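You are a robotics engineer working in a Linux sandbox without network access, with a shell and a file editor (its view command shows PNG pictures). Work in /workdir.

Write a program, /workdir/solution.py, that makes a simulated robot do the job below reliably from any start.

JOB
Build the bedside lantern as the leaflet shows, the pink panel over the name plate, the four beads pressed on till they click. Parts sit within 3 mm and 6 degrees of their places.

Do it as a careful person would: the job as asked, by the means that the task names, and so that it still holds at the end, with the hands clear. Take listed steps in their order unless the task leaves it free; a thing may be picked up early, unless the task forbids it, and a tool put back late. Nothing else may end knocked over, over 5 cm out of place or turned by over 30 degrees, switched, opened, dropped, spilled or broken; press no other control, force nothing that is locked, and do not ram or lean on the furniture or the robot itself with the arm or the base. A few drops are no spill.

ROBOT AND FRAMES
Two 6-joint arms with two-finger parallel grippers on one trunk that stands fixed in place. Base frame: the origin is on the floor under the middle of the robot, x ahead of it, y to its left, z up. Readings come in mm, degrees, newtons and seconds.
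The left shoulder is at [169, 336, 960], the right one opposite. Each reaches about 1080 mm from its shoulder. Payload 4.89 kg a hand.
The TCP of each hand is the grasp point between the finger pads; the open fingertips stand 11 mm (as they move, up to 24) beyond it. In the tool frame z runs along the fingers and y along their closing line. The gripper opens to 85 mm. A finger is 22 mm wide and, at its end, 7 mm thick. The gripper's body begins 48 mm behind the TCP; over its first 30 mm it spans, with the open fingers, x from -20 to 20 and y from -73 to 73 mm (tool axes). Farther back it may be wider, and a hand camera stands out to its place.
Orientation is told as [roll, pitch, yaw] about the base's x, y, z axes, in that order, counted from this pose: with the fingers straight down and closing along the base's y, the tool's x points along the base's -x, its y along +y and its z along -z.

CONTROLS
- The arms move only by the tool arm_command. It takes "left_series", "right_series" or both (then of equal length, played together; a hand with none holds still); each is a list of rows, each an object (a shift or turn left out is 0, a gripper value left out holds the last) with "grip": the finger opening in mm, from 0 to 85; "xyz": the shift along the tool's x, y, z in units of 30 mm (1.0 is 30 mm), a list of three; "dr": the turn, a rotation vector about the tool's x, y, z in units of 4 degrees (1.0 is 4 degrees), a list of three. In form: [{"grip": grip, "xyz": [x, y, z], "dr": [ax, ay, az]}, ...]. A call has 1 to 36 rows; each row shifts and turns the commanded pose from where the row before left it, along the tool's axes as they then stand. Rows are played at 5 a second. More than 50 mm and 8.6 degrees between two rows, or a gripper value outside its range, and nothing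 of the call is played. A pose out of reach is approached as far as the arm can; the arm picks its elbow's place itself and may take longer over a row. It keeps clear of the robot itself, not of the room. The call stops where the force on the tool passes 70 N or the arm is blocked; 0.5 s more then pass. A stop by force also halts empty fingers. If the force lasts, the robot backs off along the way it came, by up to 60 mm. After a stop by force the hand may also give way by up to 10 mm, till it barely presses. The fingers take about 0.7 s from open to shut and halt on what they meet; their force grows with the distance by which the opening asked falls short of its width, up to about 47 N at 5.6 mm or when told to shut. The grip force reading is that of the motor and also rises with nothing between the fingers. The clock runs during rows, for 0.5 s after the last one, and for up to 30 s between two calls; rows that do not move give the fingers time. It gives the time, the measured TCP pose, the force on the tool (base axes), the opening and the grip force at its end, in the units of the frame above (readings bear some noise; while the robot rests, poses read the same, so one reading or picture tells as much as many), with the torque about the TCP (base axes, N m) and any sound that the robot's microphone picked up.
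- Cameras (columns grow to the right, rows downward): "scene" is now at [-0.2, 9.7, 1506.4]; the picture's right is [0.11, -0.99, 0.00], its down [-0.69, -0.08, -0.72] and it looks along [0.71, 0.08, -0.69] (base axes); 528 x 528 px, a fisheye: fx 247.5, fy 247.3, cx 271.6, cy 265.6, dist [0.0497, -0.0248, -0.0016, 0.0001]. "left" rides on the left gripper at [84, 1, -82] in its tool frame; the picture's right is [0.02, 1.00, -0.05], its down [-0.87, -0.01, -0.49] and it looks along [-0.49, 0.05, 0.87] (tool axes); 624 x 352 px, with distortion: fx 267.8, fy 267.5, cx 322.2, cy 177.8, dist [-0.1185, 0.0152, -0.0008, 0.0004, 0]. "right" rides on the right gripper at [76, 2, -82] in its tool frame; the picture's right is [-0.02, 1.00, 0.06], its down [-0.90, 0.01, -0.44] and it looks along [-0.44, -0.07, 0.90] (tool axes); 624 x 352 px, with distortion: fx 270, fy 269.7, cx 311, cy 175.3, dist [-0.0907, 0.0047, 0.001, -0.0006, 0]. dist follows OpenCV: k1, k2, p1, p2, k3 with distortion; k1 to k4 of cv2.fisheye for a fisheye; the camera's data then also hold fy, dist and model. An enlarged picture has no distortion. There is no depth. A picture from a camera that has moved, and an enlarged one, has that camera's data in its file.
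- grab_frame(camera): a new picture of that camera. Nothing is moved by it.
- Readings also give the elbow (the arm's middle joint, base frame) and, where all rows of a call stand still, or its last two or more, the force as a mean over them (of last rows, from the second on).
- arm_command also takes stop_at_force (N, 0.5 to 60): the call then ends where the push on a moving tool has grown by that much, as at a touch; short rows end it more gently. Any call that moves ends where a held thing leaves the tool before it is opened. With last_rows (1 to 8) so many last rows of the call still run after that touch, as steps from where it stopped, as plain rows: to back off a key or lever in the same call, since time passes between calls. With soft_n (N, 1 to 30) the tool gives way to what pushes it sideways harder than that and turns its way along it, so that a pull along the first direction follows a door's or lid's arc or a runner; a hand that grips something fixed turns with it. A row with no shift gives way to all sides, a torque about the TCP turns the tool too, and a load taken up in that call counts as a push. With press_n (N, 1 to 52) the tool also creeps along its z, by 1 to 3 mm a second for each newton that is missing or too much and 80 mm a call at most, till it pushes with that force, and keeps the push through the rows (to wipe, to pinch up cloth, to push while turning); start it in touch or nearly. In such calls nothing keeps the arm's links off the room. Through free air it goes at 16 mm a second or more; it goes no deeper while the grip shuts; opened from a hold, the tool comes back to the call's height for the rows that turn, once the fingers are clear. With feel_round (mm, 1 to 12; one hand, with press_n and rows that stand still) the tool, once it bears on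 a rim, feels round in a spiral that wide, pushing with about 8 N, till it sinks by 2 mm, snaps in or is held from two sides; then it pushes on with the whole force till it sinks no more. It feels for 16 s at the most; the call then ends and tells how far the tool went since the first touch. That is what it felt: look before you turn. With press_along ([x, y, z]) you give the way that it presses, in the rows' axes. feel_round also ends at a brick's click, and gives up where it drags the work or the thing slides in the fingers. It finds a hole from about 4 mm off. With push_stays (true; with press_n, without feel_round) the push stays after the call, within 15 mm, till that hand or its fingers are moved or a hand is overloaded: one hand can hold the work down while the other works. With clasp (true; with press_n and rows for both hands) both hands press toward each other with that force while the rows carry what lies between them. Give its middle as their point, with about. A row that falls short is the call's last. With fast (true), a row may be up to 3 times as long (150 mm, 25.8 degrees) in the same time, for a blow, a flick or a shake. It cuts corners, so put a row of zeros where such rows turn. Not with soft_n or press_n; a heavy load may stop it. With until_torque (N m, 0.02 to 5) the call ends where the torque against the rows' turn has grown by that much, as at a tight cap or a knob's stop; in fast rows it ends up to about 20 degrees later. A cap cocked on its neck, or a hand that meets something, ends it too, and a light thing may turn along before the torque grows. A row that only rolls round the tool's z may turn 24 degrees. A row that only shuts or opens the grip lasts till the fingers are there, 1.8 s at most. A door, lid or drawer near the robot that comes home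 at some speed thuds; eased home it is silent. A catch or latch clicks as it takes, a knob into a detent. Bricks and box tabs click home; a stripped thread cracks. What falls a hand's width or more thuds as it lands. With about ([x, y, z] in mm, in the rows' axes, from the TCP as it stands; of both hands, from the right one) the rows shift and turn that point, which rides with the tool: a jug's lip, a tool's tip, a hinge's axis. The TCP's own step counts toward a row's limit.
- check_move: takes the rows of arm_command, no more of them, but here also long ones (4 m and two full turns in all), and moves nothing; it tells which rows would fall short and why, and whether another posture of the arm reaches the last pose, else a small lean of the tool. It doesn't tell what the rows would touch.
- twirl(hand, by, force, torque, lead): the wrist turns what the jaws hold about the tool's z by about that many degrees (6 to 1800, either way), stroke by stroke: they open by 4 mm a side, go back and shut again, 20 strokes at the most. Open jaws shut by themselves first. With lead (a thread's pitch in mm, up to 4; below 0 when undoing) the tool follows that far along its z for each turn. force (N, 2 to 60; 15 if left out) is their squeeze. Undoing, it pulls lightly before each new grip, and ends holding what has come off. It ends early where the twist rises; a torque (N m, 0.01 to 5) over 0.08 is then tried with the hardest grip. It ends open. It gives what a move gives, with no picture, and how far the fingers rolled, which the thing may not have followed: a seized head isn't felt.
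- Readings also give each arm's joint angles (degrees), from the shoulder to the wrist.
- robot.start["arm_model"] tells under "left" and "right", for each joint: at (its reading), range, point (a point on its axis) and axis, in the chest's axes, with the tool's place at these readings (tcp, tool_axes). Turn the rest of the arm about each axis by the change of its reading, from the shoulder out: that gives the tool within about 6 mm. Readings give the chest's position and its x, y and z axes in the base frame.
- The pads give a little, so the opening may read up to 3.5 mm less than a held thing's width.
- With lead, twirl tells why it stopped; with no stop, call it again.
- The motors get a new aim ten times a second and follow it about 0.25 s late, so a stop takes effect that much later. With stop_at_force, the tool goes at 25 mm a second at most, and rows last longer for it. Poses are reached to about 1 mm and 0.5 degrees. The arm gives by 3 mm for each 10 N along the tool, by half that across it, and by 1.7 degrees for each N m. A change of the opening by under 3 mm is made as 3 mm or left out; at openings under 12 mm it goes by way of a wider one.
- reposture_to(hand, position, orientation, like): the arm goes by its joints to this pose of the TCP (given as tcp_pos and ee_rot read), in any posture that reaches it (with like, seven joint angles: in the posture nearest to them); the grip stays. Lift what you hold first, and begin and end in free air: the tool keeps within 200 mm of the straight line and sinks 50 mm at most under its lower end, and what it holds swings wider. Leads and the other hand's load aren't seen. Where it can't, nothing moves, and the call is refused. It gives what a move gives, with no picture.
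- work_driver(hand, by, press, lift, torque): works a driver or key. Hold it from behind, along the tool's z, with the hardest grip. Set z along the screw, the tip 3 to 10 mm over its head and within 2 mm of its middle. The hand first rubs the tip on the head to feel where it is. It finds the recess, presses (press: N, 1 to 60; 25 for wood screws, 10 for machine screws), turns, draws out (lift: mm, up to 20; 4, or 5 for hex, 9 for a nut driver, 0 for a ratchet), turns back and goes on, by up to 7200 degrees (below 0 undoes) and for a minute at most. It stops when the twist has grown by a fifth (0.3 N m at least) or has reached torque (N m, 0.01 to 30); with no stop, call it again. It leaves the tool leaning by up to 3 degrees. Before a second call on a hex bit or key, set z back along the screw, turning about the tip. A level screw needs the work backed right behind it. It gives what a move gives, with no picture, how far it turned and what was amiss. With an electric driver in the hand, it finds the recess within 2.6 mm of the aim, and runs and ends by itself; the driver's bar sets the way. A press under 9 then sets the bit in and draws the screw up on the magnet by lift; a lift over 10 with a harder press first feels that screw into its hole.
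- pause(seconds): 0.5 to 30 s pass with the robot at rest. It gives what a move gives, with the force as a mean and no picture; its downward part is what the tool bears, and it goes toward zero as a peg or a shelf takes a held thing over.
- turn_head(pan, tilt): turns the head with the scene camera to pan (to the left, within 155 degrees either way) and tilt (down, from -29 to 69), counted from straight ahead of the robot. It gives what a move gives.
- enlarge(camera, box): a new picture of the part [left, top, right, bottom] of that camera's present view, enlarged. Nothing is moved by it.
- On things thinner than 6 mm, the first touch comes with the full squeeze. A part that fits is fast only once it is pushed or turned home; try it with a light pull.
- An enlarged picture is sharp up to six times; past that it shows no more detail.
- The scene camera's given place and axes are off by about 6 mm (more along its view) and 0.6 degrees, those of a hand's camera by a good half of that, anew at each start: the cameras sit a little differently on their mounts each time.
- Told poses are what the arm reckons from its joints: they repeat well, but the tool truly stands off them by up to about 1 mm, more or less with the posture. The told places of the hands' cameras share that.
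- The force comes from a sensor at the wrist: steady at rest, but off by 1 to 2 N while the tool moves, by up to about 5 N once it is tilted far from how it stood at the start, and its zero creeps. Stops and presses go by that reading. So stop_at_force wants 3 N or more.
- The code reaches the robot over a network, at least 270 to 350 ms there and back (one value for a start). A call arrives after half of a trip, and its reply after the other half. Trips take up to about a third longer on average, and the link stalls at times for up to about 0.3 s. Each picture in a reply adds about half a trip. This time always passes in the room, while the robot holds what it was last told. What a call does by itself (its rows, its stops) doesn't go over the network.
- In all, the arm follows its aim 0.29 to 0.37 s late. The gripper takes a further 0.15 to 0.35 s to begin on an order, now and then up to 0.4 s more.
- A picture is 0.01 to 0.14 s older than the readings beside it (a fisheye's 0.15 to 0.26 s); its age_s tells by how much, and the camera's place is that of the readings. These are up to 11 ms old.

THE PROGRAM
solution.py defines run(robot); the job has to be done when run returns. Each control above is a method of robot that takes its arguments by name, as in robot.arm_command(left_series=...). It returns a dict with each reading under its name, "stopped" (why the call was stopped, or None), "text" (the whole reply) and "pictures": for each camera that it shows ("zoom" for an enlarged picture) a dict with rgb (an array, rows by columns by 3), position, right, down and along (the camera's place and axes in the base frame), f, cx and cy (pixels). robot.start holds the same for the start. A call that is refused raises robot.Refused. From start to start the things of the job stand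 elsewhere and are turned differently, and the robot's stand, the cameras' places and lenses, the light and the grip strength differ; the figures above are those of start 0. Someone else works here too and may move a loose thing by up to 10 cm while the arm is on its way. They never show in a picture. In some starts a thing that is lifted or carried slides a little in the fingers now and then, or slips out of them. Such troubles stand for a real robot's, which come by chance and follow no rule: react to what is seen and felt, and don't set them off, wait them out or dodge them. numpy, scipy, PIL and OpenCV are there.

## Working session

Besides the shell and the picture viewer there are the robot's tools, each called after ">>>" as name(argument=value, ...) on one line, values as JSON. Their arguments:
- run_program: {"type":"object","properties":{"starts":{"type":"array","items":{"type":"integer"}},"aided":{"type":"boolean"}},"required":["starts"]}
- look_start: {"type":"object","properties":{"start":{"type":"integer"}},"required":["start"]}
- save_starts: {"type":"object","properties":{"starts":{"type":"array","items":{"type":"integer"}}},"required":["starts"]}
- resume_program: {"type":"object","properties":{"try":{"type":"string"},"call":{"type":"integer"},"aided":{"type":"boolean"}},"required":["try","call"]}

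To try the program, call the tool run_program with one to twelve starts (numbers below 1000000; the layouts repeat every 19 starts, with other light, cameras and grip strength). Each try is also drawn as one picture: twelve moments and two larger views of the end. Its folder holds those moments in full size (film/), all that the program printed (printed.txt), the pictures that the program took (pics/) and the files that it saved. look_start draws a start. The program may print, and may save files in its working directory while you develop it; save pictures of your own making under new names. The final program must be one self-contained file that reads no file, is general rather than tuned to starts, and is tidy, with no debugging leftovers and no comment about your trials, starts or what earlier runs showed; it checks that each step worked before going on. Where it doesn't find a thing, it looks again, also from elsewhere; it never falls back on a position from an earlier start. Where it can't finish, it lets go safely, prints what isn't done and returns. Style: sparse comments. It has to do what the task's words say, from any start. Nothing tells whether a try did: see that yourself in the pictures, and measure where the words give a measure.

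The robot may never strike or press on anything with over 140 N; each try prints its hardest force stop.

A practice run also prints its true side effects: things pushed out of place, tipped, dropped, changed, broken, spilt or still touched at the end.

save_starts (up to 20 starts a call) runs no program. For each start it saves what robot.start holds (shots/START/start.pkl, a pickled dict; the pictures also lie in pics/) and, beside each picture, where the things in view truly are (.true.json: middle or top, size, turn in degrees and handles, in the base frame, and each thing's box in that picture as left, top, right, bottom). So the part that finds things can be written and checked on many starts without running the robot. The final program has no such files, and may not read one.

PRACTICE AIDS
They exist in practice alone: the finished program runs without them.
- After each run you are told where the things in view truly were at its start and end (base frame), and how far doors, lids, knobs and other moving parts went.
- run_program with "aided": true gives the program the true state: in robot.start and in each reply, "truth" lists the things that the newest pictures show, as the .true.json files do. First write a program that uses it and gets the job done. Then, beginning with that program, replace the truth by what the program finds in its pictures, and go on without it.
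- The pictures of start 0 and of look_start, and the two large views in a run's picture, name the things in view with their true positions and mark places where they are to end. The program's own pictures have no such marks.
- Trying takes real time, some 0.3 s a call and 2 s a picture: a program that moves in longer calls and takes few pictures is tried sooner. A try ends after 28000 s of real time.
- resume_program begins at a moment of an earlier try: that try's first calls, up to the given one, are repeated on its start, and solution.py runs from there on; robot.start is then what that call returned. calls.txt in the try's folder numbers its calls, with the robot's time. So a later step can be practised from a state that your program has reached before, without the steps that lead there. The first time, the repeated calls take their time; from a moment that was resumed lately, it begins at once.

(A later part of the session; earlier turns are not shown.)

View /workdir/m.jpg

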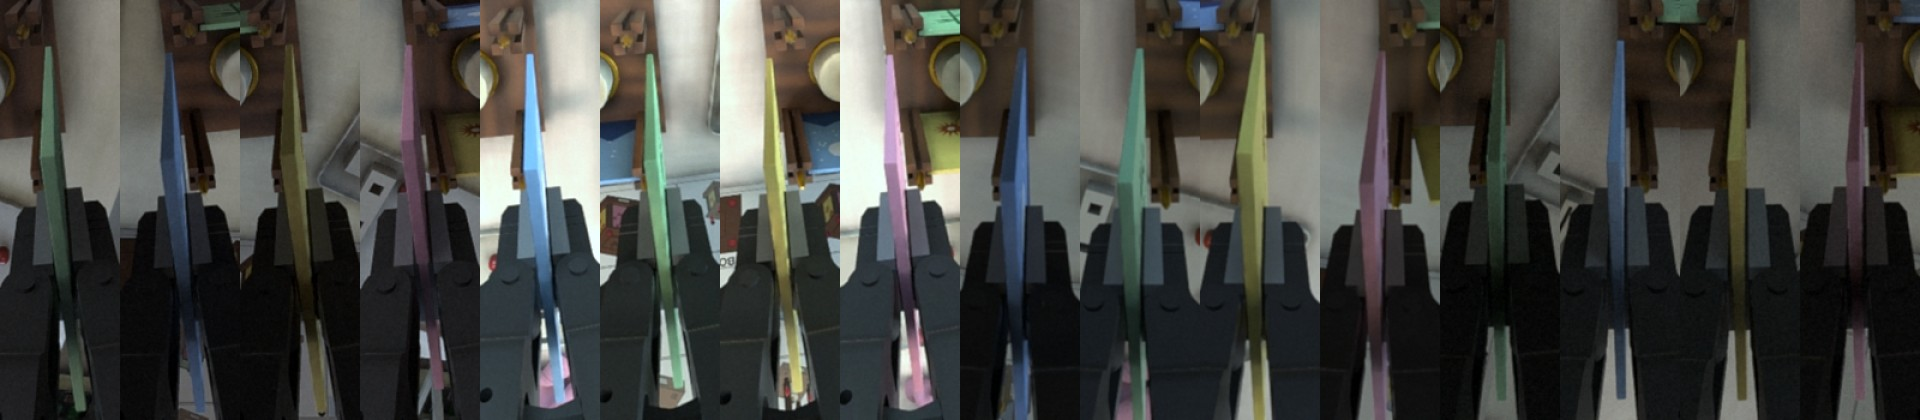

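```bash
cd /workdir && cat build.sh && wc -l src/*.py dev/z_dev.py && cat src/a_geom.py src/b_vision.py
```

```text
#!/bin/bash
cd /workdir
if [ "$1" = final ]; then cat src/[a-y]_*.py | grep -v '^\s*trace(' > solution.py; else cat src/[a-y]_*.py dev/z_dev.py > solution.py; fi
python3 -m py_compile solution.py && wc -l solution.py
  243 src/a_geom.py
  228 src/b_vision.py
  199 src/c_find.py
  196 src/d_world.py
  174 src/e_robot.py
  612 src/f_build.py
   54 dev/z_dev.py
 1706 total
"""Builds the bedside lantern as its leaflet shows.

Poses are 4x4 matrices in the robot's base frame (mm, degrees). A part's origin is the middle of
its foot. A hand's frame has its origin at the TCP, z toward the wrist and the camera on the -x side.
"""
import collections
import functools
import itertools

import cv2
import numpy as np
from numpy.linalg import inv, norm
from scipy.linalg import block_diag
from scipy.ndimage import gaussian_filter1d
from scipy.spatial import ConvexHull, KDTree
from scipy.spatial.transform import Rotation

TOOL_AXES = np.array([-1, 1, -1])

# The kit's measures at its nominal size; the actual size is measured on the base.
BASE_HALF, BASE_TOP, RING, PITCH = 66.0, 28.0, 5.9, 48.0
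TENON, POST_TOP, PIN_TIP = 18.0, 133.0, 150.8
PANEL_HALF, PANEL_TOP = 42.7, 112.8
ROOF_HALF, ROOF_PLATE, PLINTH_TOP, ROOF_TOP = 69.0, 6.0, 14.0, 32.0
CANDLE_BODY, CANDLE_TOP, BEAD_TOP = 45.0, 65.8, 18.4
TRAY_FLOOR, RIM, RACK = 4.0, 11.0, 25.0
CORNERS = ((1, 1), (-1, 1), (-1, -1), (1, -1))
PANELS = ("blue", "green", "yellow", "pink")
PARTS = ("candle", "post", *PANELS, "roof", "bead")

# height, width between the jaws, height of the fingertips in the grip, length of the way into
# its place, turn that leaves it the same, tilt it may stand at, step of the search for it
Kind = collections.namedtuple("Kind", "height width tips entry symmetry wobble grid")
KINDS = {
    "base": Kind(BASE_TOP, 0, 0, 0, 90, 0, 6),
    "candle": Kind(CANDLE_TOP, 44, 12, RING, 7.5, 0, 2),
    "post": Kind(PIN_TIP, 18, 92, TENON, 90, 1, 2.5),
    "roof": Kind(ROOF_TOP, 24, PLINTH_TOP + 1.5, PIN_TIP - POST_TOP, 90, 0.3, 6),
    "bead": Kind(BEAD_TOP, 17.5, 3, PIN_TIP - POST_TOP - ROOF_PLATE, 7.5, 0, 2.5),
    **dict.fromkeys(PANELS, Kind(PANEL_TOP, 3, 72, POST_TOP - TENON, 180, 2.5, 4)),
}

# How far a fitted part may sit off its place: x, y, z, roll, pitch, yaw.
PLAY = {"candle": (0.7, 0.7, 0, 0, 0, 0), "post": (0, 0, 0, 1, 1, 1), "roof": (1.5, 1.5, 0, 0, 0, 1.5),
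        "bead": (1.5, 1.5, 0, 0, 0, 0), **dict.fromkeys(PANELS, (0, 0.7, 0, 0.7, 0, 0))}

# The leaflet's page: its dark figures (middle, half size, squareness), the cells of the panel
# steps, and where a cell shows the part's icon and a panel at the front, right, back and left.
SHEET_LEAN = 28.0
FIGURES = (((-152, 221), (45, 28), 1.3), ((-27, 55), (29, 37), 2.5), ((123, 47), (34, 34), 8))
PANEL_CELLS = ((147, 229), (-152, 140), (-52, 140), (48, 140))
ICON, PANEL_SPOTS = (38, 36), ((-7, -5), (12, 2), (5, 11), (-11, 9))

# A usual table's height, only to aim the first looks; the true height is felt.
TABLE_GUESS = 740.0
TABLE_TINT = (1.025, 1.02, 0.955)

# Least hue, greatest hue and least saturation, with the wood's hue set to 20 degrees.
COLOURS = {
    "wood": (5, 32, 0.24), "brass": (31, 62, 0.52), "red": (-14, 9, 0.42),
    "pink": (-65, 8, 0.14), "yellow": (35, 70, 0.28), "green": (74, 170, 0.1),
    "blue": (174, 240, 0.125),
}

# How far in from the contour a glossy thing's colour may begin, and how far a contour may seem swollen.
SHEEN = {"red": 3.0, "brass": 1.0}
SWELL = 0.2
UNDECIDED = 0.35


# Geometry

def pose(x=0.0, y=0.0, z=0.0, roll=0.0, pitch=0.0, yaw=0.0):
    angles = np.radians([roll, pitch, yaw])
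    (cr, cp, cy), (sr, sp, sy) = np.cos(angles), np.sin(angles)
    return np.array([[cy * cp, cy * sp * sr - sy * cr, cy * sp * cr + sy * sr, x],
                     [sy * cp, sy * sp * sr + cy * cr, sy * sp * cr - cy * sr, y],
                     [-sp, cp * sr, cp * cr, z],
                     [0, 0, 0, 1.0]])


def scaling(factor):
    return np.diag([factor, factor, factor, 1.0])


def apply(T, points):
    return np.asarray(points, float) @ T[:3, :3].T + T[:3, 3]


def apply_all(poses, points):
    return points @ poses[:, :3, :3].transpose(0, 2, 1) + poses[:, None, :3, 3]


def raised(T, height):
    return pose(z=height) @ T


def wrap(angle, period=360.0):
    return (angle + period / 2) % period - period / 2


def heading(vector):
    return float(np.degrees(np.arctan2(vector[1], vector[0])))


def yaw_of(T):
    return heading((T[0, 0] + T[1, 1], T[1, 0] - T[0, 1]))


def tilt_of(T):
    return float(np.degrees(np.arccos(np.clip(T[2, 2], -1, 1))))


def turn_vector(T):
    return Rotation.from_matrix(T[:3, :3]).as_rotvec(degrees=True)


def turning(vector):
    T = np.eye(4)
    T[:3, :3] = Rotation.from_rotvec(vector, degrees=True).as_matrix()
    return T


def gap(A, B):
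    return float(norm(A[:3, 3] - B[:3, 3]))


def box(xs, ys, zs):
    return np.array(list(itertools.product(xs, ys, zs)), float)


def slab(half, low, high):
    return box((-half, half), (-half, half), (low, high))


def lathe(*profile):
    a = np.linspace(0, 2 * np.pi, 28, endpoint=False)
    return np.vstack([np.c_[r * np.cos(a), r * np.sin(a), np.full_like(a, z)] for r, z in profile])


class Solid:
    """A convex piece of a model or, given a normal, the flat mouth of a hole in that colour."""

    def __init__(self, points, colour=None, weight=1.0, normal=None, dark=False):
        self.points = np.asarray(points, float)
        self.colour, self.weight, self.dark = colour, weight, dark
        self.normal = None if normal is None else np.asarray(normal, float)
        self.centre = self.points.mean(0)
        self.radius = norm(self.points - self.centre, axis=1).max()
        if normal is None:
            self.planes = np.unique(ConvexHull(self.points).equations.round(6), axis=0)

    def hides(self, eye, points, margin):
        rays = points - eye
        nearest = np.clip(rays @ (self.centre - eye) / (rays * rays).sum(1), 0, 1)
        hidden = norm(eye + rays * nearest[:, None] - self.centre, axis=1) < self.radius + margin
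        if hidden.any():
            start = self.planes[:, :3] @ eye + self.planes[:, 3] - margin
            rate = rays[hidden] @ self.planes[:, :3].T + 1e-9
            cross = -start / rate
            enter = np.where(rate < 0, cross, 0).max(1)
            hidden[hidden] = enter < np.where(rate > 0, cross, 1).min(1)
        return hidden

    def distances(self, points):
        return (points @ self.planes[:, :3].T + self.planes[:, 3]).max(1)

    def cloud(self):
        """Points spread over the surface."""
        step = 5.0 if self.radius < 150 else 15.0
        axes = [np.linspace(low, high, int((high - low) / step) + 2)
                for low, high in zip(self.points.min(0), self.points.max(0))]
        grid = box(*axes)
        depth = -self.distances(grid)
        return np.vstack([self.points, grid[(depth > -0.01) & (depth < step * 0.7)]])


@functools.lru_cache(None)
def model_of(kind, size):
    def solid(points, *args, **kwargs):
        return Solid(points * size, *args, **kwargs)

    up = (0, 0, 1)
    holes = [np.array([x * PITCH, y * PITCH, 0]) for x, y in CORNERS]
    if kind == "base":
        return [solid(slab(BASE_HALF, 0, BASE_TOP), "wood"),
                solid(lathe((26.6, BASE_TOP), (26.6, BASE_TOP + RING)), "brass", 0.5),
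                *(solid(slab(6.2, BASE_TOP, BASE_TOP) + c, "wood", 2, up, True) for c in holes)]
    if kind == "candle":
        return [solid(lathe((1.5, CANDLE_BODY), (4.2, 51.5), (0.7, CANDLE_TOP)), "flame", 2),
                solid(lathe((21, 0), (22, 1), (22, CANDLE_BODY - 1), (21, CANDLE_BODY)), "wax", 0.7)]
    if kind == "post":
        groove = box((8.8,), (-2.6, 2.6), (TENON, POST_TOP))
        faces = [pose(yaw=a) for a in (0, 90, 180, 270)]
        return [solid(lathe((3, POST_TOP), (3, PIN_TIP - 5), (1, PIN_TIP)), "brass", 3),
                solid(slab(8.9, TENON, POST_TOP), "wood"),
                solid(np.vstack([slab(4, 0, 0), slab(5.9, 3, TENON)]), "wood"),
                *(solid(apply(F, groove), "wood", 0.5, F[:3, 0], True) for F in faces)]
    if kind == "roof":
        return [solid(slab(ROOF_HALF, 0, ROOF_PLATE), "wood"),
                solid(slab(30, ROOF_PLATE, PLINTH_TOP)),
                solid(lathe((12, PLINTH_TOP), (12, 28), (4, ROOF_TOP))),
                *(solid(lathe((3.8, ROOF_PLATE)) + c, "wood", 0.5, up) for c in holes)]
    if kind == "bead":
        return [solid(lathe((8, 0), (9, 1), (9, 12), (8, 15), (5.5, 17.3), (1, BEAD_TOP)), "red")]
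    if kind in PANELS:
        return [solid(box((-PANEL_HALF, PANEL_HALF), (-1.5, 1.5), (0, PANEL_TOP)), kind)]
    if kind == "rack":
        return [solid(box((-50, 50), (-14, 14), (-5, RACK - 5)))]
    if kind == "leaflet":
        return [Solid(np.vstack([box((-210, 210), (0, 195), (0,)), box((-210, 210), (95, 135), (268,))]))]
    racks = ((67, 103),) if kind == "post tray" else ((45, 68), (92, 115))
    return [*(solid(box((-115, 115), (131 * side, 135 * side), (0, RIM))) for side in (1, -1)),
            *(solid(box((111 * side, 115 * side), (-135, 135), (0, RIM))) for side in (1, -1)),
            *(solid(box((-106, 106), rack, (0, RACK))) for rack in racks)]


def corners(model, T):
    return apply(T, np.vstack([solid.points for solid in model]))


def lowest(model, T):
    return corners(model, T)[:, 2].min()


def tip_length(opening):
    """How far the fingertips stand beyond the TCP."""
    return np.sqrt(57.15 ** 2 - (opening / 2 - 5.5) ** 2) - 33.7


@functools.lru_cache(None)
def hand_model(opening):
    """The fingers with their links, the gripper's body, the camera and the wrist."""
    y, z = opening / 2, -tip_length(opening)
    finger = [box((-11, 11), (y, y + 7.4), (z, z + 37.5)),
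              box((-8, 8), (y + 7, y + 14), (z + 7, z + 45)),
              np.vstack([box((-19.5, 19.5), (y + 1.5, y + 14), (z + 39,)),
                         box((-19.5, 19.5), (y + 31,), (z + 50,)),
                         box((-19.5, 19.5), (7, 54 + y * 0.45), (82,))])]
    rest = [box((-20, 20), (-40, 40), (48, 78)), box((-100, -40), (-16, 16), (68, 120)),
            box((20, 58), (-20, 20), (65, 110)), lathe((42, 78), (42, 190)), lathe((62, 190), (62, 300))]
    return [Solid(p * (1, side, 1)) for p in finger for side in (1, -1)] + [Solid(p) for p in rest]


# Vision

def camera_pose(picture):
    T = np.eye(4)
    left, _, right = np.linalg.svd(np.c_[picture["right"], picture["down"], picture["along"]])
    T[:3, :3], T[:3, 3] = left @ right, picture["position"]
    return T


def ramp(values, middle, width):
    return np.clip((values - middle) / width + 0.5, 0, 1)


def sample(image, pixels):
    """The image's values at an array of pixel positions; zero outside."""
    flat = np.clip(pixels.reshape(-1, 2), -9, 9999).astype(np.float32)
    padded = np.pad(flat, ((0, 1024 - len(flat) % 1024), (0, 0))).reshape(-1, 1024, 2)
    values = cv2.remap(image, padded, None, cv2.INTER_LINEAR)
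    return values.reshape(-1, *image.shape[2:])[:len(flat)].reshape(pixels.shape[:-1] + image.shape[2:])


class View:
    """An undistorted picture with its camera's pose and the bodies that stand in front of it."""

    def __init__(self, picture, camera, blockers=()):
        self.picture, self.camera, self.blockers = picture, camera, list(blockers)
        self.told = camera_pose(picture)
        self.focal, self.middle = picture["f"], np.array([picture["cx"], picture["cy"]])
        self.extent = np.array(picture["rgb"].shape[1::-1])
        self.refresh()

    def refresh(self):
        self.pose = self.told @ self.camera.correction
        self.eye, self.inverse = self.pose[:3, 3], inv(self.pose)
        self.rgb = (self.picture["rgb"] / self.camera.gains).astype(np.float32)
        self.hsv = cv2.cvtColor(cv2.GaussianBlur(self.rgb, (0, 0), 0.8) / 255, cv2.COLOR_RGB2HSV)
        self.masks = {}

    def project(self, points):
        local = apply(self.inverse, points)
        return self.middle + self.focal * local[..., :2] / np.maximum(local[..., 2:], 5.0)

    def on_level(self, pixels, height):
        rays = np.c_[(pixels - self.middle) / self.focal, np.ones(len(pixels))] @ self.pose[:3, :3].T
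        return self.eye + rays * ((height - self.eye[2]) / np.minimum(rays[:, 2:], -1e-3))

    def shows(self, pixels):
        return ((pixels > 4) & (pixels < self.extent - 5)).all(-1)

    def pixel_size(self, points):
        return np.maximum(apply(self.inverse, points)[..., 2], 5.0) / self.focal

    def mask(self, colour):
        """How well each pixel fits a colour, from 0 to 1."""
        if colour not in self.masks:
            hue, saturation, value = np.moveaxis(self.hsv, 2, 0)
            hue = hue - self.camera.hue_shift * ramp(-abs(wrap(hue - 20)), -40, 50)
            if colour == "wax":
                mask = ramp(-saturation, -0.33, 0.1) * ramp(value, 0.18, 0.1)
            elif colour == "pad":
                mask = ramp(-value, -0.5, 0.2) * (1 - self.mask("wood"))
            elif colour == "flame":
                mask = ramp(-abs(wrap(hue - 40)), -17, 6) * ramp(saturation, 0.5, 0.15)
            else:
                low, high, least = COLOURS[colour]
                off = abs(wrap(hue - (low + high) / 2))
                mask = ramp(-off, (low - high) / 2, 6) * ramp(saturation, least, max(least / 3, 0.06))
                mask *= ramp(saturation * value, 0.022, 0.02)
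            self.masks[colour] = mask.astype(np.float32)
        return self.masks[colour]

    def colour_at(self, colour, points):
        return sample(self.mask(colour), self.project(points))


class Outline:
    """Points on the visible contours of a model, in the model's frame."""

    def __init__(self, view, model, T, blockers=(), spacing=5.0):
        self.view, self.model, self.swell = view, model, 0.0
        eye = apply(inv(T), view.eye)
        points, tangents, owners = [np.zeros((0, 3))], [np.zeros((0, 3))], [np.zeros(0, int)]
        for index, solid in enumerate(model):
            if solid.colour is None or not self.faces(solid, eye):
                continue
            pixels = view.project(apply(T, solid.points)).astype(np.float32)
            ring = cv2.convexHull(pixels, returnPoints=False)[:, 0]
            ring = ring if solid.normal is None else ring[::-1]
            after = np.roll(ring, -1)
            lengths = norm(pixels[after] - pixels[ring], axis=1) + 1e-6
            ends = np.cumsum(lengths)
            count = int(np.clip(ends[-1] / spacing, 12, 900 / spacing))
            along = (np.arange(count) + 0.5) / count * ends[-1]
            side = np.searchsorted(ends, along)
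            steps = solid.points[after[side]] - solid.points[ring[side]]
            found = solid.points[after[side]] - steps * ((ends[side] - along) / lengths[side])[:, None]
            free = np.ones(count, bool)
            for other in model:
                if other is not solid and other.normal is None:
                    blends = solid.normal is None and other.colour == solid.colour
                    free &= ~other.hides(eye, found + blends * (found - eye), -0.25)
            points.append(found[free])
            tangents.append(steps[free] / (norm(steps[free], axis=1, keepdims=True) + 1e-9))
            owners.append(np.full(free.sum(), index))
        points, tangents, owners = np.vstack(points), np.vstack(tangents), np.concatenate(owners)
        weights = np.array([solid.weight for solid in model])[owners]
        world = apply(T, points)
        seen = view.shows(view.project(world))
        for other_model, other_pose in [*view.blockers, *blockers]:
            back = inv(other_pose)
            for solid in other_model:
                if solid.normal is None and seen.any():
                    seen[seen] = ~solid.hides(apply(back, view.eye), apply(back, world[seen]), 0.8)
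        self.visible = weights[seen].sum() / max(weights.sum(), 1e-6)
        self.points, self.tangents = points[seen], tangents[seen]
        self.owners, self.weights = owners[seen], weights[seen]
        outward = np.cross(self.tangents, self.points - eye)
        self.outward = outward / (norm(outward, axis=1, keepdims=True) + 1e-9)

    @staticmethod
    def faces(solid, eye):
        if solid.normal is None:
            return True
        sight = eye - solid.centre
        return sight[2] > 0 if solid.normal[2] else sight @ solid.normal > 0.8 * norm(sight[:2]) + 15

    def scores(self, poses, depth):
        """For each pose: how well the model's colours fill the contour and end at it."""
        total, weight, factor = np.zeros(len(poses)), 1e-6, 1.0
        for index, solid in enumerate(self.model):
            points, outward = self.points[self.owners == index], self.outward[self.owners == index]
            if solid.normal is not None or not len(points):
                continue
            if solid.colour == "wax":
                inner = np.vstack([points + share * (solid.centre - points) for share in (0.2, 0.4, 0.6)])
                factor = ramp(self.view.colour_at("wax", apply_all(poses, inner)).mean(1), 0.75, 0.3)
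                continue
            inside, outside = (self.view.colour_at(solid.colour, apply_all(poses, points + way * outward)).sum(1)
                               for way in (-depth, depth))
            total += solid.weight * (inside - outside)
            weight += solid.weight * len(points)
        return factor * total / weight

    def snap(self, T, reach):
        """Finds the picture's edge across the contour at each point, within reach (mm)."""
        view, world = self.view, apply(T, self.points)
        pixels = view.project(world)
        along = view.project(apply(T, self.points + 0.1 * self.tangents)) - pixels
        along /= norm(along, axis=1, keepdims=True) + 1e-9
        self.across = np.c_[along[:, 1], -along[:, 0]]
        self.grain = view.pixel_size(world)
        self.span = np.clip(reach / self.grain, 2.5, 70)
        sheen = {colour: max(4, int(depth / self.grain.mean())) for colour, depth in SHEEN.items()}
        steps = np.arange(-int(self.span.max()) - max(sheen.values()) - 2, int(self.span.max()) + 7)
        line = pixels[:, None] + self.across[:, None] * steps[:, None]
        profile = np.mean([sample(view.rgb, line + k * along[:, None]) for k in (-2, -1, 0, 1, 2)], 0)
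        slope = gaussian_filter1d(profile, 1.0, axis=1, order=1)
        strength = norm(slope, axis=2) * view.shows(line)
        fitness = np.zeros_like(strength)
        for index, solid in enumerate(self.model):
            own = self.owners == index
            if own.any():
                colour = sample(view.mask(solid.colour), line[own])
                inside = np.max([np.roll(colour, k, 1) for k in range(2, sheen.get(solid.colour, 4) + 1, 2)], 0)
                if solid.dark:
                    fitness[own] = inside * (slope[own].sum(2) < 0)
                elif solid.normal is not None or solid.colour in ("wax", "pad"):
                    fitness[own] = inside
                else:
                    fitness[own] = inside * (1 - 0.8 * np.roll(colour, -3, 1))
        peak = (strength >= np.roll(strength, 1, 1)) & (strength > np.roll(strength, -1, 1))
        quality = np.sqrt(np.clip(strength - 1.2, 0, 25)) * fitness * peak
        near = np.clip(1 - 0.5 * (steps / self.span[:, None]) ** 2, 0, 1) * (abs(steps) <= self.span[:, None])
        rows, best = np.arange(len(pixels)), (quality * near)[:, 1:-1].argmax(1) + 1
        before, top, after = (strength[rows, best + k] for k in (-1, 0, 1))
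        shift = np.clip(0.5 * (before - after) / np.minimum(before - 2 * top + after, -1e-6), -1, 1)
        self.edges = pixels + self.across * (steps[best] + shift)[:, None]
        self.trust = np.clip(quality[rows, best] / 1.8, 0, 1) * (near[rows, best] > 0)

    def misses(self, T):
        return ((self.view.project(apply(T, self.points)) - self.edges) * self.across).sum(1)

    def support(self, T, owner=None):
        """The share of the visible contour, or of one solid's, that lies on a fitting edge."""
        own = self.weights * (1 if owner is None else self.owners == owner)
        if np.count_nonzero(own) < 4:
            return 0.0
        close = abs(self.misses(T) + self.swell) < np.maximum(1.2, 0.5 / self.grain)
        return float((close * self.trust) @ own / own.sum())


def fit(items, spread, reach=5.0):
    """Fits numbers, each within about its spread of zero, so that the models meet their edges.

    An item is (view, model, function from the numbers to the model's pose, blockers).
    Gives the numbers and the items' outlines.
    """
    spread = np.asarray(spread, float)
    x, free = np.zeros(len(spread)), np.flatnonzero(spread)
    for distance in (reach, 0.7 * reach, 0.4 * reach, min(0.25 * reach, 1.5), 0.6):
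        outlines = [Outline(view, model, place(x), blockers) for view, model, place, blockers in items]
        used = [(o, item[2]) for o, item in zip(outlines, items) if len(o.points)]
        if not used:
            break
        for outline, place in used:
            outline.snap(place(x), distance)

        def misses(numbers):
            return np.concatenate([o.misses(place(numbers)) for o, place in used])

        trust = np.concatenate([o.trust * o.weights * min(1, 40 / o.weights.sum()) for o, _ in used])
        span = np.concatenate([o.span for o, _ in used])
        noise = np.concatenate([np.maximum(1.0, 0.25 / o.grain) for o, _ in used])
        start = misses(x)
        slopes = np.array([misses(x + 0.01 * spread * (np.arange(len(x)) == i)) - start for i in free]).T * 100
        swells = [(SWELL + SHEEN.get(o.model[-1].colour, 0) / 10) / o.grain for o, _ in used]
        slopes = np.c_[slopes, block_diag(*swells).T]
        step, sofar = np.zeros(slopes.shape[1]), np.pad(x[free] / spread[free], (0, len(used)))
        for tolerance in (1, 0.5, 0.3, 0.2, 0.15, 0.15):
            weight = trust / noise ** 2 / (1 + ((start + slopes @ step) / (0.3 + tolerance * span)) ** 2)
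            step = -np.linalg.solve(slopes.T @ (slopes * weight[:, None]) + np.eye(len(step)),
                                    slopes.T @ (start * weight) + sofar)
        x[free] += step[:len(free)] * spread[free]
        for (outline, _), swell, amount in zip(used, swells, step[len(free):]):
            outline.swell = swell * np.clip(amount, -2, 2)
    return x, outlines
```

```bash
cd /workdir && cat src/c_find.py src/d_world.py
```

```text
# Finding things

class Thing:
    """A part or a fixture. Its slot is its place on the base, once it has been put there."""

    def __init__(self, kind, size, T, slot=None):
        self.kind, self.size, self.pose, self.slot = kind, size, T, slot
        self.model = model_of(kind, size)
        self.sure = True
        self.doubtful = self.fallen = self.seated = self.fast = False

    @property
    def body(self):
        return self.model, self.pose

    @property
    def points(self):
        return corners(*self.body)

    @property
    def cloud(self):
        return apply(self.pose, np.vstack([solid.cloud for solid in self.model if solid.normal is None]))

    @property
    def middle(self):
        return apply(self.pose, (0, 0, KINDS[self.kind].height * self.size / 2))

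    def around(self, margin):
        return (self.points[:, None] + slab(margin, 0, 0)).reshape(-1, 3)

    def blockers(self, others):
        """What may hide it: the other things, and a rack round its foot."""
        bodies = [other.body for other in others if other is not self]
        if self.slot is None and not self.fallen and self.kind in ("post", *PANELS):
            bodies.append((model_of("rack", self.size), self.pose))
        return bodies

    def refit(self, views, others, reach=5.0, depth=0.0, tumble=3.0):
        """Fits the pose of a loose thing; gives how much of it is in view and how well that agrees."""
        wobble = tumble if self.fallen else KINDS[self.kind].wobble
        turns = (wobble, wobble if self.fallen or self.kind not in PANELS else 0.2,
                 0 if self.kind in ("bead", "candle") else 6)
        start, blockers = self.pose, self.blockers(others)
        middle = pose(z=KINDS[self.kind].height * self.size / 2)

        def place(x):
            return pose(*x[:3]) @ start @ middle @ pose(0, 0, 0, *x[3:]) @ inv(middle)

        x, outlines = fit([(view, self.model, place, blockers) for view in views],
                          (reach, reach, depth, *turns), reach)
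        self.pose = place(x)
        return judge(outlines, self.pose)

    def contrast(self, view, others=()):
        outline = Outline(view, *self.body, self.blockers(others))
        depth = max(0.6 * KINDS[self.kind].grid, 2.2 * view.pixel_size(self.middle))
        return outline.scores(self.pose[None], depth)[0] * min(1, 0.6 + outline.visible)


def judge(outlines, T):
    shares = np.array([outline.visible for outline in outlines])
    return shares.max(), shares @ [outline.support(T) for outline in outlines] / max(shares.sum(), 1e-6)


def guesses(view, kind, size, rests, level, most):
    """The likeliest (score, thing) pairs for a kind of part that rests on a level in one of some poses."""
    model, found = model_of(kind, size), []
    step = KINDS[kind].grid
    pixels = np.argwhere(view.mask(model[0].colour) > 0.5)[:, ::-1]
    for height, group in itertools.groupby(rests, lambda rest: round(apply(rest, model[0].centre)[2])):
        spots = view.on_level(pixels, level + height)[:, :2]
        spots = spots[(spots[:, 0] > 250) & (spots[:, 0] < 1150) & (abs(spots[:, 1]) < 900)]
        cells = np.unique(np.round(spots / step) @ (1, 1j)) * step
        tiles = np.round(cells / (0.25 * (view.eye[2] - level)))
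        for tile, rest in itertools.product(np.unique(tiles), group):
            own = cells[tiles == tile]
            poses = np.repeat(raised(rest, level)[None], len(own), 0)
            poses[:, :2, 3] += np.c_[own.real, own.imag] - apply(rest, model[0].centre)[:2]
            typical = Thing(kind, size, poses.mean(0))
            outline = Outline(view, *typical.body, typical.blockers(()), spacing=10)
            if outline.visible > 0.25:
                scores = outline.scores(poses, 0.8 * step)
                found += [(scores[i], poses[i]) for i in np.argsort(-scores)[:12 * most] if scores[i] > 0.25]
    peaks = []
    for score, T in sorted(found, key=lambda entry: -entry[0]):
        if len(peaks) < 3 * most and all(gap(T, thing.pose) > 10 for thing in peaks):
            peaks.append(Thing(kind, size, T))
    return sorted(((thing.contrast(view), thing) for thing in peaks), key=lambda entry: -entry[0])[:most]


def standing(kind):
    return [pose(yaw=yaw) for yaw in np.arange(0, KINDS[kind].symmetry, 22.5 if kind == "post" else 7.5)]


def unexplained(view, colour, bodies):
    """A colour's mask, left undecided where known bodies hide it or show that colour themselves."""
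    mask = view.mask(colour) - UNDECIDED
    for model, T in [*view.blockers, *bodies]:
        for solid in model:
            area = np.zeros(mask.shape, np.uint8)
            hull = cv2.convexHull(np.clip(view.project(apply(T, solid.points)), -9999, 9999).astype(np.int32))
            area = cv2.dilate(cv2.fillConvexPoly(area, hull, 1), np.ones((5, 5))) > 0
            mask[area] = 0 if solid.colour == colour else np.maximum(mask[area], 0)
    return mask


def tumbled(views, kind, size, bodies, level):
    """Likely poses of a part that lies anyhow: those in which its colours fill it in all the views."""
    model, random = model_of(kind, size), np.random.default_rng(0)
    solids = [solid for solid in model[:2] if solid.colour]
    masks = [[unexplained(view, solid.colour, bodies) for view in views] for solid in solids]
    marks = [0.1 * solid.centre + 0.9 * random.permutation(solid.cloud)[:40 // len(solids)] - model[0].centre
             for solid in solids]

    def filling(index, points):
        return np.mean([sample(mask, view.project(points)) for mask, view in zip(masks[index], views)], 0)

    seeds = np.vstack([view.on_level(random.permutation(np.argwhere(mask > 0.3))[:1500, ::-1], level + height)
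                       for view, mask in zip(views, masks[0]) for height in range(2, 190, 4)])
    seeds = seeds[(seeds[:, 0] > 250) & (seeds[:, 0] < 1200) & (abs(seeds[:, 1]) < 900)]
    if not len(seeds):
        return []
    fill = filling(0, seeds)
    seeds = seeds[fill > fill.max() - 0.25]
    seeds = seeds[np.unique(np.round(seeds / (1.5 * model[0].radius)), axis=0, return_index=True)[1]]
    rests = [pose(), pose(yaw=45), pose(yaw=90), pose(roll=180)]
    rests += [pose(pitch=tilt, yaw=yaw) @ pose(yaw=90 * (kind in PANELS))
              for tilt, step in ((90, 24), (40, 45)) for yaw in range(0, 360, step)]
    poses = np.repeat(rests, 10, 0)
    poses[:, :3, 3] = random.choice(seeds, len(poses))
    for heat in np.geomspace(0.3, 0.01, 30):
        jolts = random.normal(0, heat, (len(poses), 16, 6)) * (np.arange(16) > 0)[:, None]
        trials, jolts = np.repeat(poses, 16, 0), jolts.reshape(-1, 6)
        trials[:, :3, 3] += jolts[:, :3] * model[0].radius
        if kind not in ("bead", "candle"):
            trials[:, :3, :3] = Rotation.from_rotvec(jolts[:, 3:]).as_matrix() @ trials[:, :3, :3]
        points = [apply_all(trials, mark) for mark in marks]
        sunk = np.maximum(level - points[-1][..., 2].min(1), 0)
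        scores = (np.mean([filling(i, p).mean(1) for i, p in enumerate(points)], 0) - sunk / 50).reshape(-1, 16)
        poses, scores = trials[np.arange(len(poses)) * 16 + scores.argmax(1)], scores.max(1)
    best = np.arange(len(rests)) * 10 + scores.reshape(-1, 10).argmax(1)
    return [poses[i] @ pose(*-model[0].centre) for i in best if scores[i] > max(0.1, scores.max() - 0.2)]


def find_leaflet(view, level):
    """Gives how well its three dark figures match, the leaflet's pose and the map from its page to space."""
    lean, shade = pose(roll=90 - SHEET_LEAN), np.log(view.rgb.mean(2) + 10)
    middles = np.array([(*middle, 0) for middle, _, _ in FIGURES], float)
    standing_at, rim = apply(lean, middles), lathe((1, 0))[::2]

    def match(pages):
        contrasts = []
        for middle, (_, half, power) in zip(middles, FIGURES):
            edge = rim / norm(rim, power, axis=1, keepdims=True) * (*half, 0)
            light, dark = (sample(shade, view.project(apply_all(pages, points + middle)))
                           for points in (edge + 5 * rim, np.vstack([edge - 4 * rim, edge[::2] / 3])))
            contrasts.append((light.mean(1) - dark.mean(1)) * (dark.min(1) > 1))
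        return (np.mean(contrasts, 0) + np.min(contrasts, 0)) / 2

    def centred(page, middle, half):
        window = box(*[np.linspace(-1.25, 1.25, 31)] * 2, (0,)) * (*half, 0)
        for _ in range(6):
            wood = view.colour_at("wood", apply(page, window + middle)) + 1e-6
            middle = middle + wood @ window / wood.sum()
        return middle

    spots = view.on_level(np.argwhere(view.mask("wood") > 0.5)[:, ::-1], level + standing_at[0, 2])[:, :2]
    spots = np.unique(np.round(np.vstack([spots, (0, 0)]) / 10), axis=0) * 10
    trials = np.array([pose(*spot, level, yaw=yaw) for yaw in range(-135, -44, 3) for spot in spots])
    trials = trials @ pose(*-standing_at[0, :2])
    T = trials[match(trials @ lean).argmax()]
    for _ in range(3):
        page = T @ lean
        found = apply(page, [centred(page, middle, half) for middle, (_, half, _) in zip(middles, FIGURES)])
        page[:3, [0, 1, 3]] = np.linalg.solve(middles + (0, 0, 1), found).T
        actual = view.on_level(view.project(found), level + standing_at[:, 2:])
        meant, seen = (points[:, :2] @ (1, 1j) for points in (standing_at, actual))
        turn = np.angle(seen @ (meant - meant.mean()).conj(), deg=True)
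        T = pose(*actual.mean(0), yaw=turn) @ pose(*-standing_at.mean(0))
    return match(page[None])[0], T, page


def read_leaflet(view, page):
    """The (colour, side) of each of the four panel steps, or None if they can't be made out."""
    def shares(colour, spots):
        patch = box(np.linspace(-5, 5, 7), np.linspace(-8, 8, 7), (0,))
        values = np.array([[view.colour_at(colour, apply(page, patch + (*np.add(cell, spot), 0))).mean()
                            for spot in spots] for cell in PANEL_CELLS])
        return values / (values.max() + 0.05)

    marks = {colour: shares(colour, PANEL_SPOTS) + shares(colour, [ICON]) for colour in PANELS}
    readings = [tuple(zip(colours, sides)) for colours in itertools.permutations(PANELS)
                for sides in itertools.permutations(range(4))]
    ranked = sorted((sum(marks[colour][step, side] for step, (colour, side) in enumerate(reading)), reading)
                    for reading in readings if ("pink", 0) in reading)
    trace("leaflet", ranked[-1], ranked[-2][0])
    return ranked[-1][1] if ranked[-1][0] - ranked[-2][0] > 0.3 else None


class World:
    """What is known of the table: the lantern so far, the loose parts, the trays and the leaflet."""

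    def __init__(self, base):
        self.base, self.level = base, base.pose[2, 3]
        self.fitted, self.loose, self.fixtures = [], [], []
        self.held, self.dropped = None, {}

    @property
    def size(self):
        return self.base.size

    @property
    def things(self):
        return [self.base, *self.fitted, *self.loose, *self.fixtures]

    def known(self, *kinds):
        return [thing for thing in self.loose if thing.kind in kinds and thing.sure]

    def left_over(self, kind):
        used = sum(thing.kind == kind for thing in [*self.fitted, self.held] if thing)
        return (4 if kind in ("post", "bead") else 1) - used

    def missing(self, kinds=PARTS):
        return [kind for kind in kinds if len(self.known(kind)) < self.left_over(kind)]

    def track(self, view, reach):
        """Updates the loose things in view; one that isn't there any more stays as an obstacle only."""
        for thing in self.loose:
            if view.shows(view.project(thing.middle)):
                before = thing.pose
                visible, support = thing.refit([view], [t for t in self.things if t.sure], reach)
                if visible > 0.55:
                    thing.sure = support > 0.4
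                if visible < 0.5 or support < 0.5:
                    thing.pose = before

    def discover(self, view):
        """Looks for missing parts that stand upright."""
        candidates = []
        for kind in self.missing():
            height = 7 if kind == "post" else 6 if kind in PANELS else TRAY_FLOOR
            candidates += guesses(view, kind, self.size, standing(kind), self.level + height * self.size, 10)
        candidates = [thing for score, thing in sorted(candidates, key=lambda entry: -entry[0]) if score > 0.25]
        for least in (0.85, 0.76, 0.67):
            for thing in candidates + self.behind_panels(view):
                others = [other for other in self.things if other.sure]
                if not self.missing([thing.kind]) or self.taken(thing, others):
                    continue
                visible, support = thing.refit([view], others)
                quality = (support + thing.contrast(view, others)) / 2 - 0.12 * (thing.kind in PANELS)
                if visible > 0.3 and quality > least and not self.taken(thing, others):
                    trace("  found", thing.kind, thing.pose[:3, 3], "visible %.2f support %.2f quality %.2f" % (visible, support, quality))
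                    thing.doubtful = thing.kind in self.dropped
                    self.add(thing)

    def behind_panels(self, view):
        """Guesses for panels that stand half hidden in the other rack."""
        things = [Thing(kind, self.size, pose(*panel.pose[:3, 3], yaw=yaw_of(panel.pose)) @ pose(y=way * self.size))
                  for kind in self.missing(PANELS) for panel in self.known(*PANELS) for way in (-47, 47)]
        return [thing for thing in things if thing.contrast(view, self.known(*PANELS)) > 0.2]

    def discover_fallen(self, views, kind):
        """Looks for a part that lies anyhow; gives the best match, if any."""
        others, matches = [other for other in self.things if other.sure], [(0.5, None)]
        for T in tumbled(views, kind, self.size, [other.body for other in others], self.level):
            thing = Thing(kind, self.size, T)
            thing.fallen = True
            visible, support = thing.refit(views, others, 6, 6, 10)
            quality = 0.7 * support + 0.3 * np.median([thing.contrast(view, others) for view in views])
            if visible > 0.3 and lowest(*thing.body) > self.level - 5 and not self.taken(thing, others):
                matches.append((quality, thing))
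        quality, thing = max(matches, key=lambda match: match[0])
        trace("  fallen", kind, np.sort([match[0] for match in matches])[::-1][:5], thing and (thing.middle, thing.pose[:3, 2]), check=thing)
        if thing:
            if kind == "bead" and tilt_of(thing.pose) < 15:
                thing.pose, thing.fallen = pose(*thing.middle) @ pose(z=-BEAD_TOP * self.size / 2), False
            thing.doubtful = True
            self.add(thing)
        return thing

    def add(self, thing):
        self.loose.append(thing)
        same = [other for other in self.loose if other.kind == thing.kind]
        if len(same) > self.left_over(thing.kind):
            self.loose.remove(min(same, key=lambda other: (other.sure, gap(other.pose, thing.pose))))

    @staticmethod
    def taken(thing, others):
        return any(norm(thing.middle - other.middle) < (60 if {thing.kind, other.kind} == {"roof", "base"} else 12)
                   for other in others if other.kind in KINDS)

    def add_trays(self):
        """Infers each tray from the parts that stand in its racks."""
        for name, racked, places, others, room in (
                ("post tray", ["post"], box((-78, -26, 26, 78), (85,), (0,)), ["candle", "bead"], (104, 100)),
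                ("panel tray", PANELS, box((-52.5, 52.5), (56.5, 103.5), (0,)), ["roof"], (20, 20))):
            racked, others = self.known(*racked), self.known(*others)
            if len(racked) < 2 or not others:
                continue
            places, feet = places * self.size, np.array([(*thing.pose[:2, 3], self.level) for thing in racked])

            def misfit(T):
                offsets = norm(apply(T, places) - feet[:, None], axis=2).min(1)
                outside = abs(apply(inv(T), [t.middle for t in others])[:, :2] / self.size + (0, 45)) - room
                return np.minimum(offsets, 15).sum() + np.clip(outside, 0, 15).sum()

            best = min((pose(*a, yaw=heading(b - a) - heading(d - c)) @ pose(*-c)
                        for a, b in itertools.combinations(feet, 2)
                        for c, d in itertools.permutations(places, 2)), key=misfit)
            self.fixtures = [thing for thing in self.fixtures if thing.kind != name] + [Thing(name, self.size, best)]
            for thing, foot in zip(racked, feet):
                if thing.kind == "post" and norm(apply(best, places) - foot, axis=1).min() < 8:
                    thing.pose = pose(*thing.pose[:3, 3], yaw=yaw_of(best))

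    def cloud(self, but=None):
        return np.vstack([thing.cloud for thing in self.things if thing is not but])

    def floor(self, point):
        """The height of the table, or of a tray's floor, under a point."""
        in_tray = any((abs(apply(inv(tray.pose), point)[:2]) < np.multiply((115, 135), self.size)).all()
                      for tray in self.fixtures if "tray" in tray.kind)
        return self.level + in_tray * TRAY_FLOOR * self.size

    def inset(self, points):
        """How far points lie inside the part of the table that the things on it span."""
        edges = ConvexHull(np.vstack([thing.points for thing in self.things])[:, :2]).equations
        return -(points[..., :2] @ edges[:, :2].T + edges[:, 2]).max(-1)

    def sight_lantern(self, view, reach=3.0):
        """Fits the base and the play of the parts on it; tells whether they are there."""
        parts, start = [self.base, *self.fitted], raised(self.base.pose, self.level - self.base.pose[2, 3])
        spread = np.concatenate([(2, 2, 0.4, 0, 0, 1.5), *(PLAY[part.kind] for part in self.fitted)])

        def placer(index):
            if index == 0:
                return lambda x: start @ pose(*x[:6])
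            return lambda x: start @ pose(*x[:6]) @ parts[index].slot @ pose(*x[6 * index:6 * index + 6])

        others = [thing for thing in [*self.things, self.held] if thing]
        items = [(view, part.model, placer(i), part.blockers(others)) for i, part in enumerate(parts)]
        x, outlines = fit(items, spread, reach)
        poses = [item[2](x) for item in items]
        shares = [outline.weights.sum() for outline in outlines]
        support = np.dot(shares, [o.support(T) for o, T in zip(outlines, poses)]) / (sum(shares) + 1)
        trace("  lantern %.2f" % support, x[:6], " ".join(p.kind[:2] + "%.1f/%.2f" % judge([o], T) for p, o, T in zip(parts, outlines, poses) if o.visible > 0.1))
        if support < 0.4 or sum(shares) < 25:
            return sum(shares) < 25
        for part, T, outline in zip(parts, poses, outlines):
            part.pose = T
            if outline.visible > 0.15:
                part.seated = outline.support(T) > (0.12 if part.seated else 0.4)
        return True

    def find_lantern(self, view):
        top = next((part for part in self.fitted if part.kind == "roof"), self.base)
        for _, found in guesses(view, top.kind, self.size, standing("base"), top.pose[2, 3], 6):
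            if gap(found.pose, top.pose) < 160:
                found.refit([view], [], 6)
                turn = wrap(yaw_of(found.pose) - yaw_of(top.pose), 90)
                change = pose(*found.pose[:3, 3], yaw=turn) @ pose(*-top.pose[:3, 3])
                self.shift_lantern(change)
                if self.sight_lantern(view):
                    return True
                self.shift_lantern(inv(change))
        return False

    def shift_lantern(self, change):
        for part in [self.base, *self.fitted]:
            part.pose = change @ part.pose

    def mouth(self, slot):
        """A slot's pose as the tops of the posts round it now stand."""
        T = self.base.pose @ slot
        top = (0, 0, (POST_TOP + 6) * self.size)
        posts = [part for part in self.fitted
                 if part.kind == "post" and norm((part.slot - slot)[:2, 3]) < 1.5 * PITCH * self.size]
        if not posts:
            return T
        meant = apply(inv(slot), [apply(post.slot, top) for post in posts])[:, :2] @ (1, 1j)
        actual = apply(inv(T), [apply(post.pose, top) for post in posts])[:, :2] @ (1, 1j)
        turn = np.angle(actual @ meant.conj(), deg=True) if len(posts) > 1 else 0.0
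        return T @ pose(actual.mean().real, actual.mean().imag, yaw=turn)


def clearance(bodies, cloud):
    least = 40.0
    for model, T in bodies:
        local = apply(inv(T), cloud)
        for solid in model:
            near = local[abs(local - solid.centre).max(1) < solid.radius + 40]
            if solid.normal is None and len(near):
                least = min(least, solid.distances(near).min())
    return least
```

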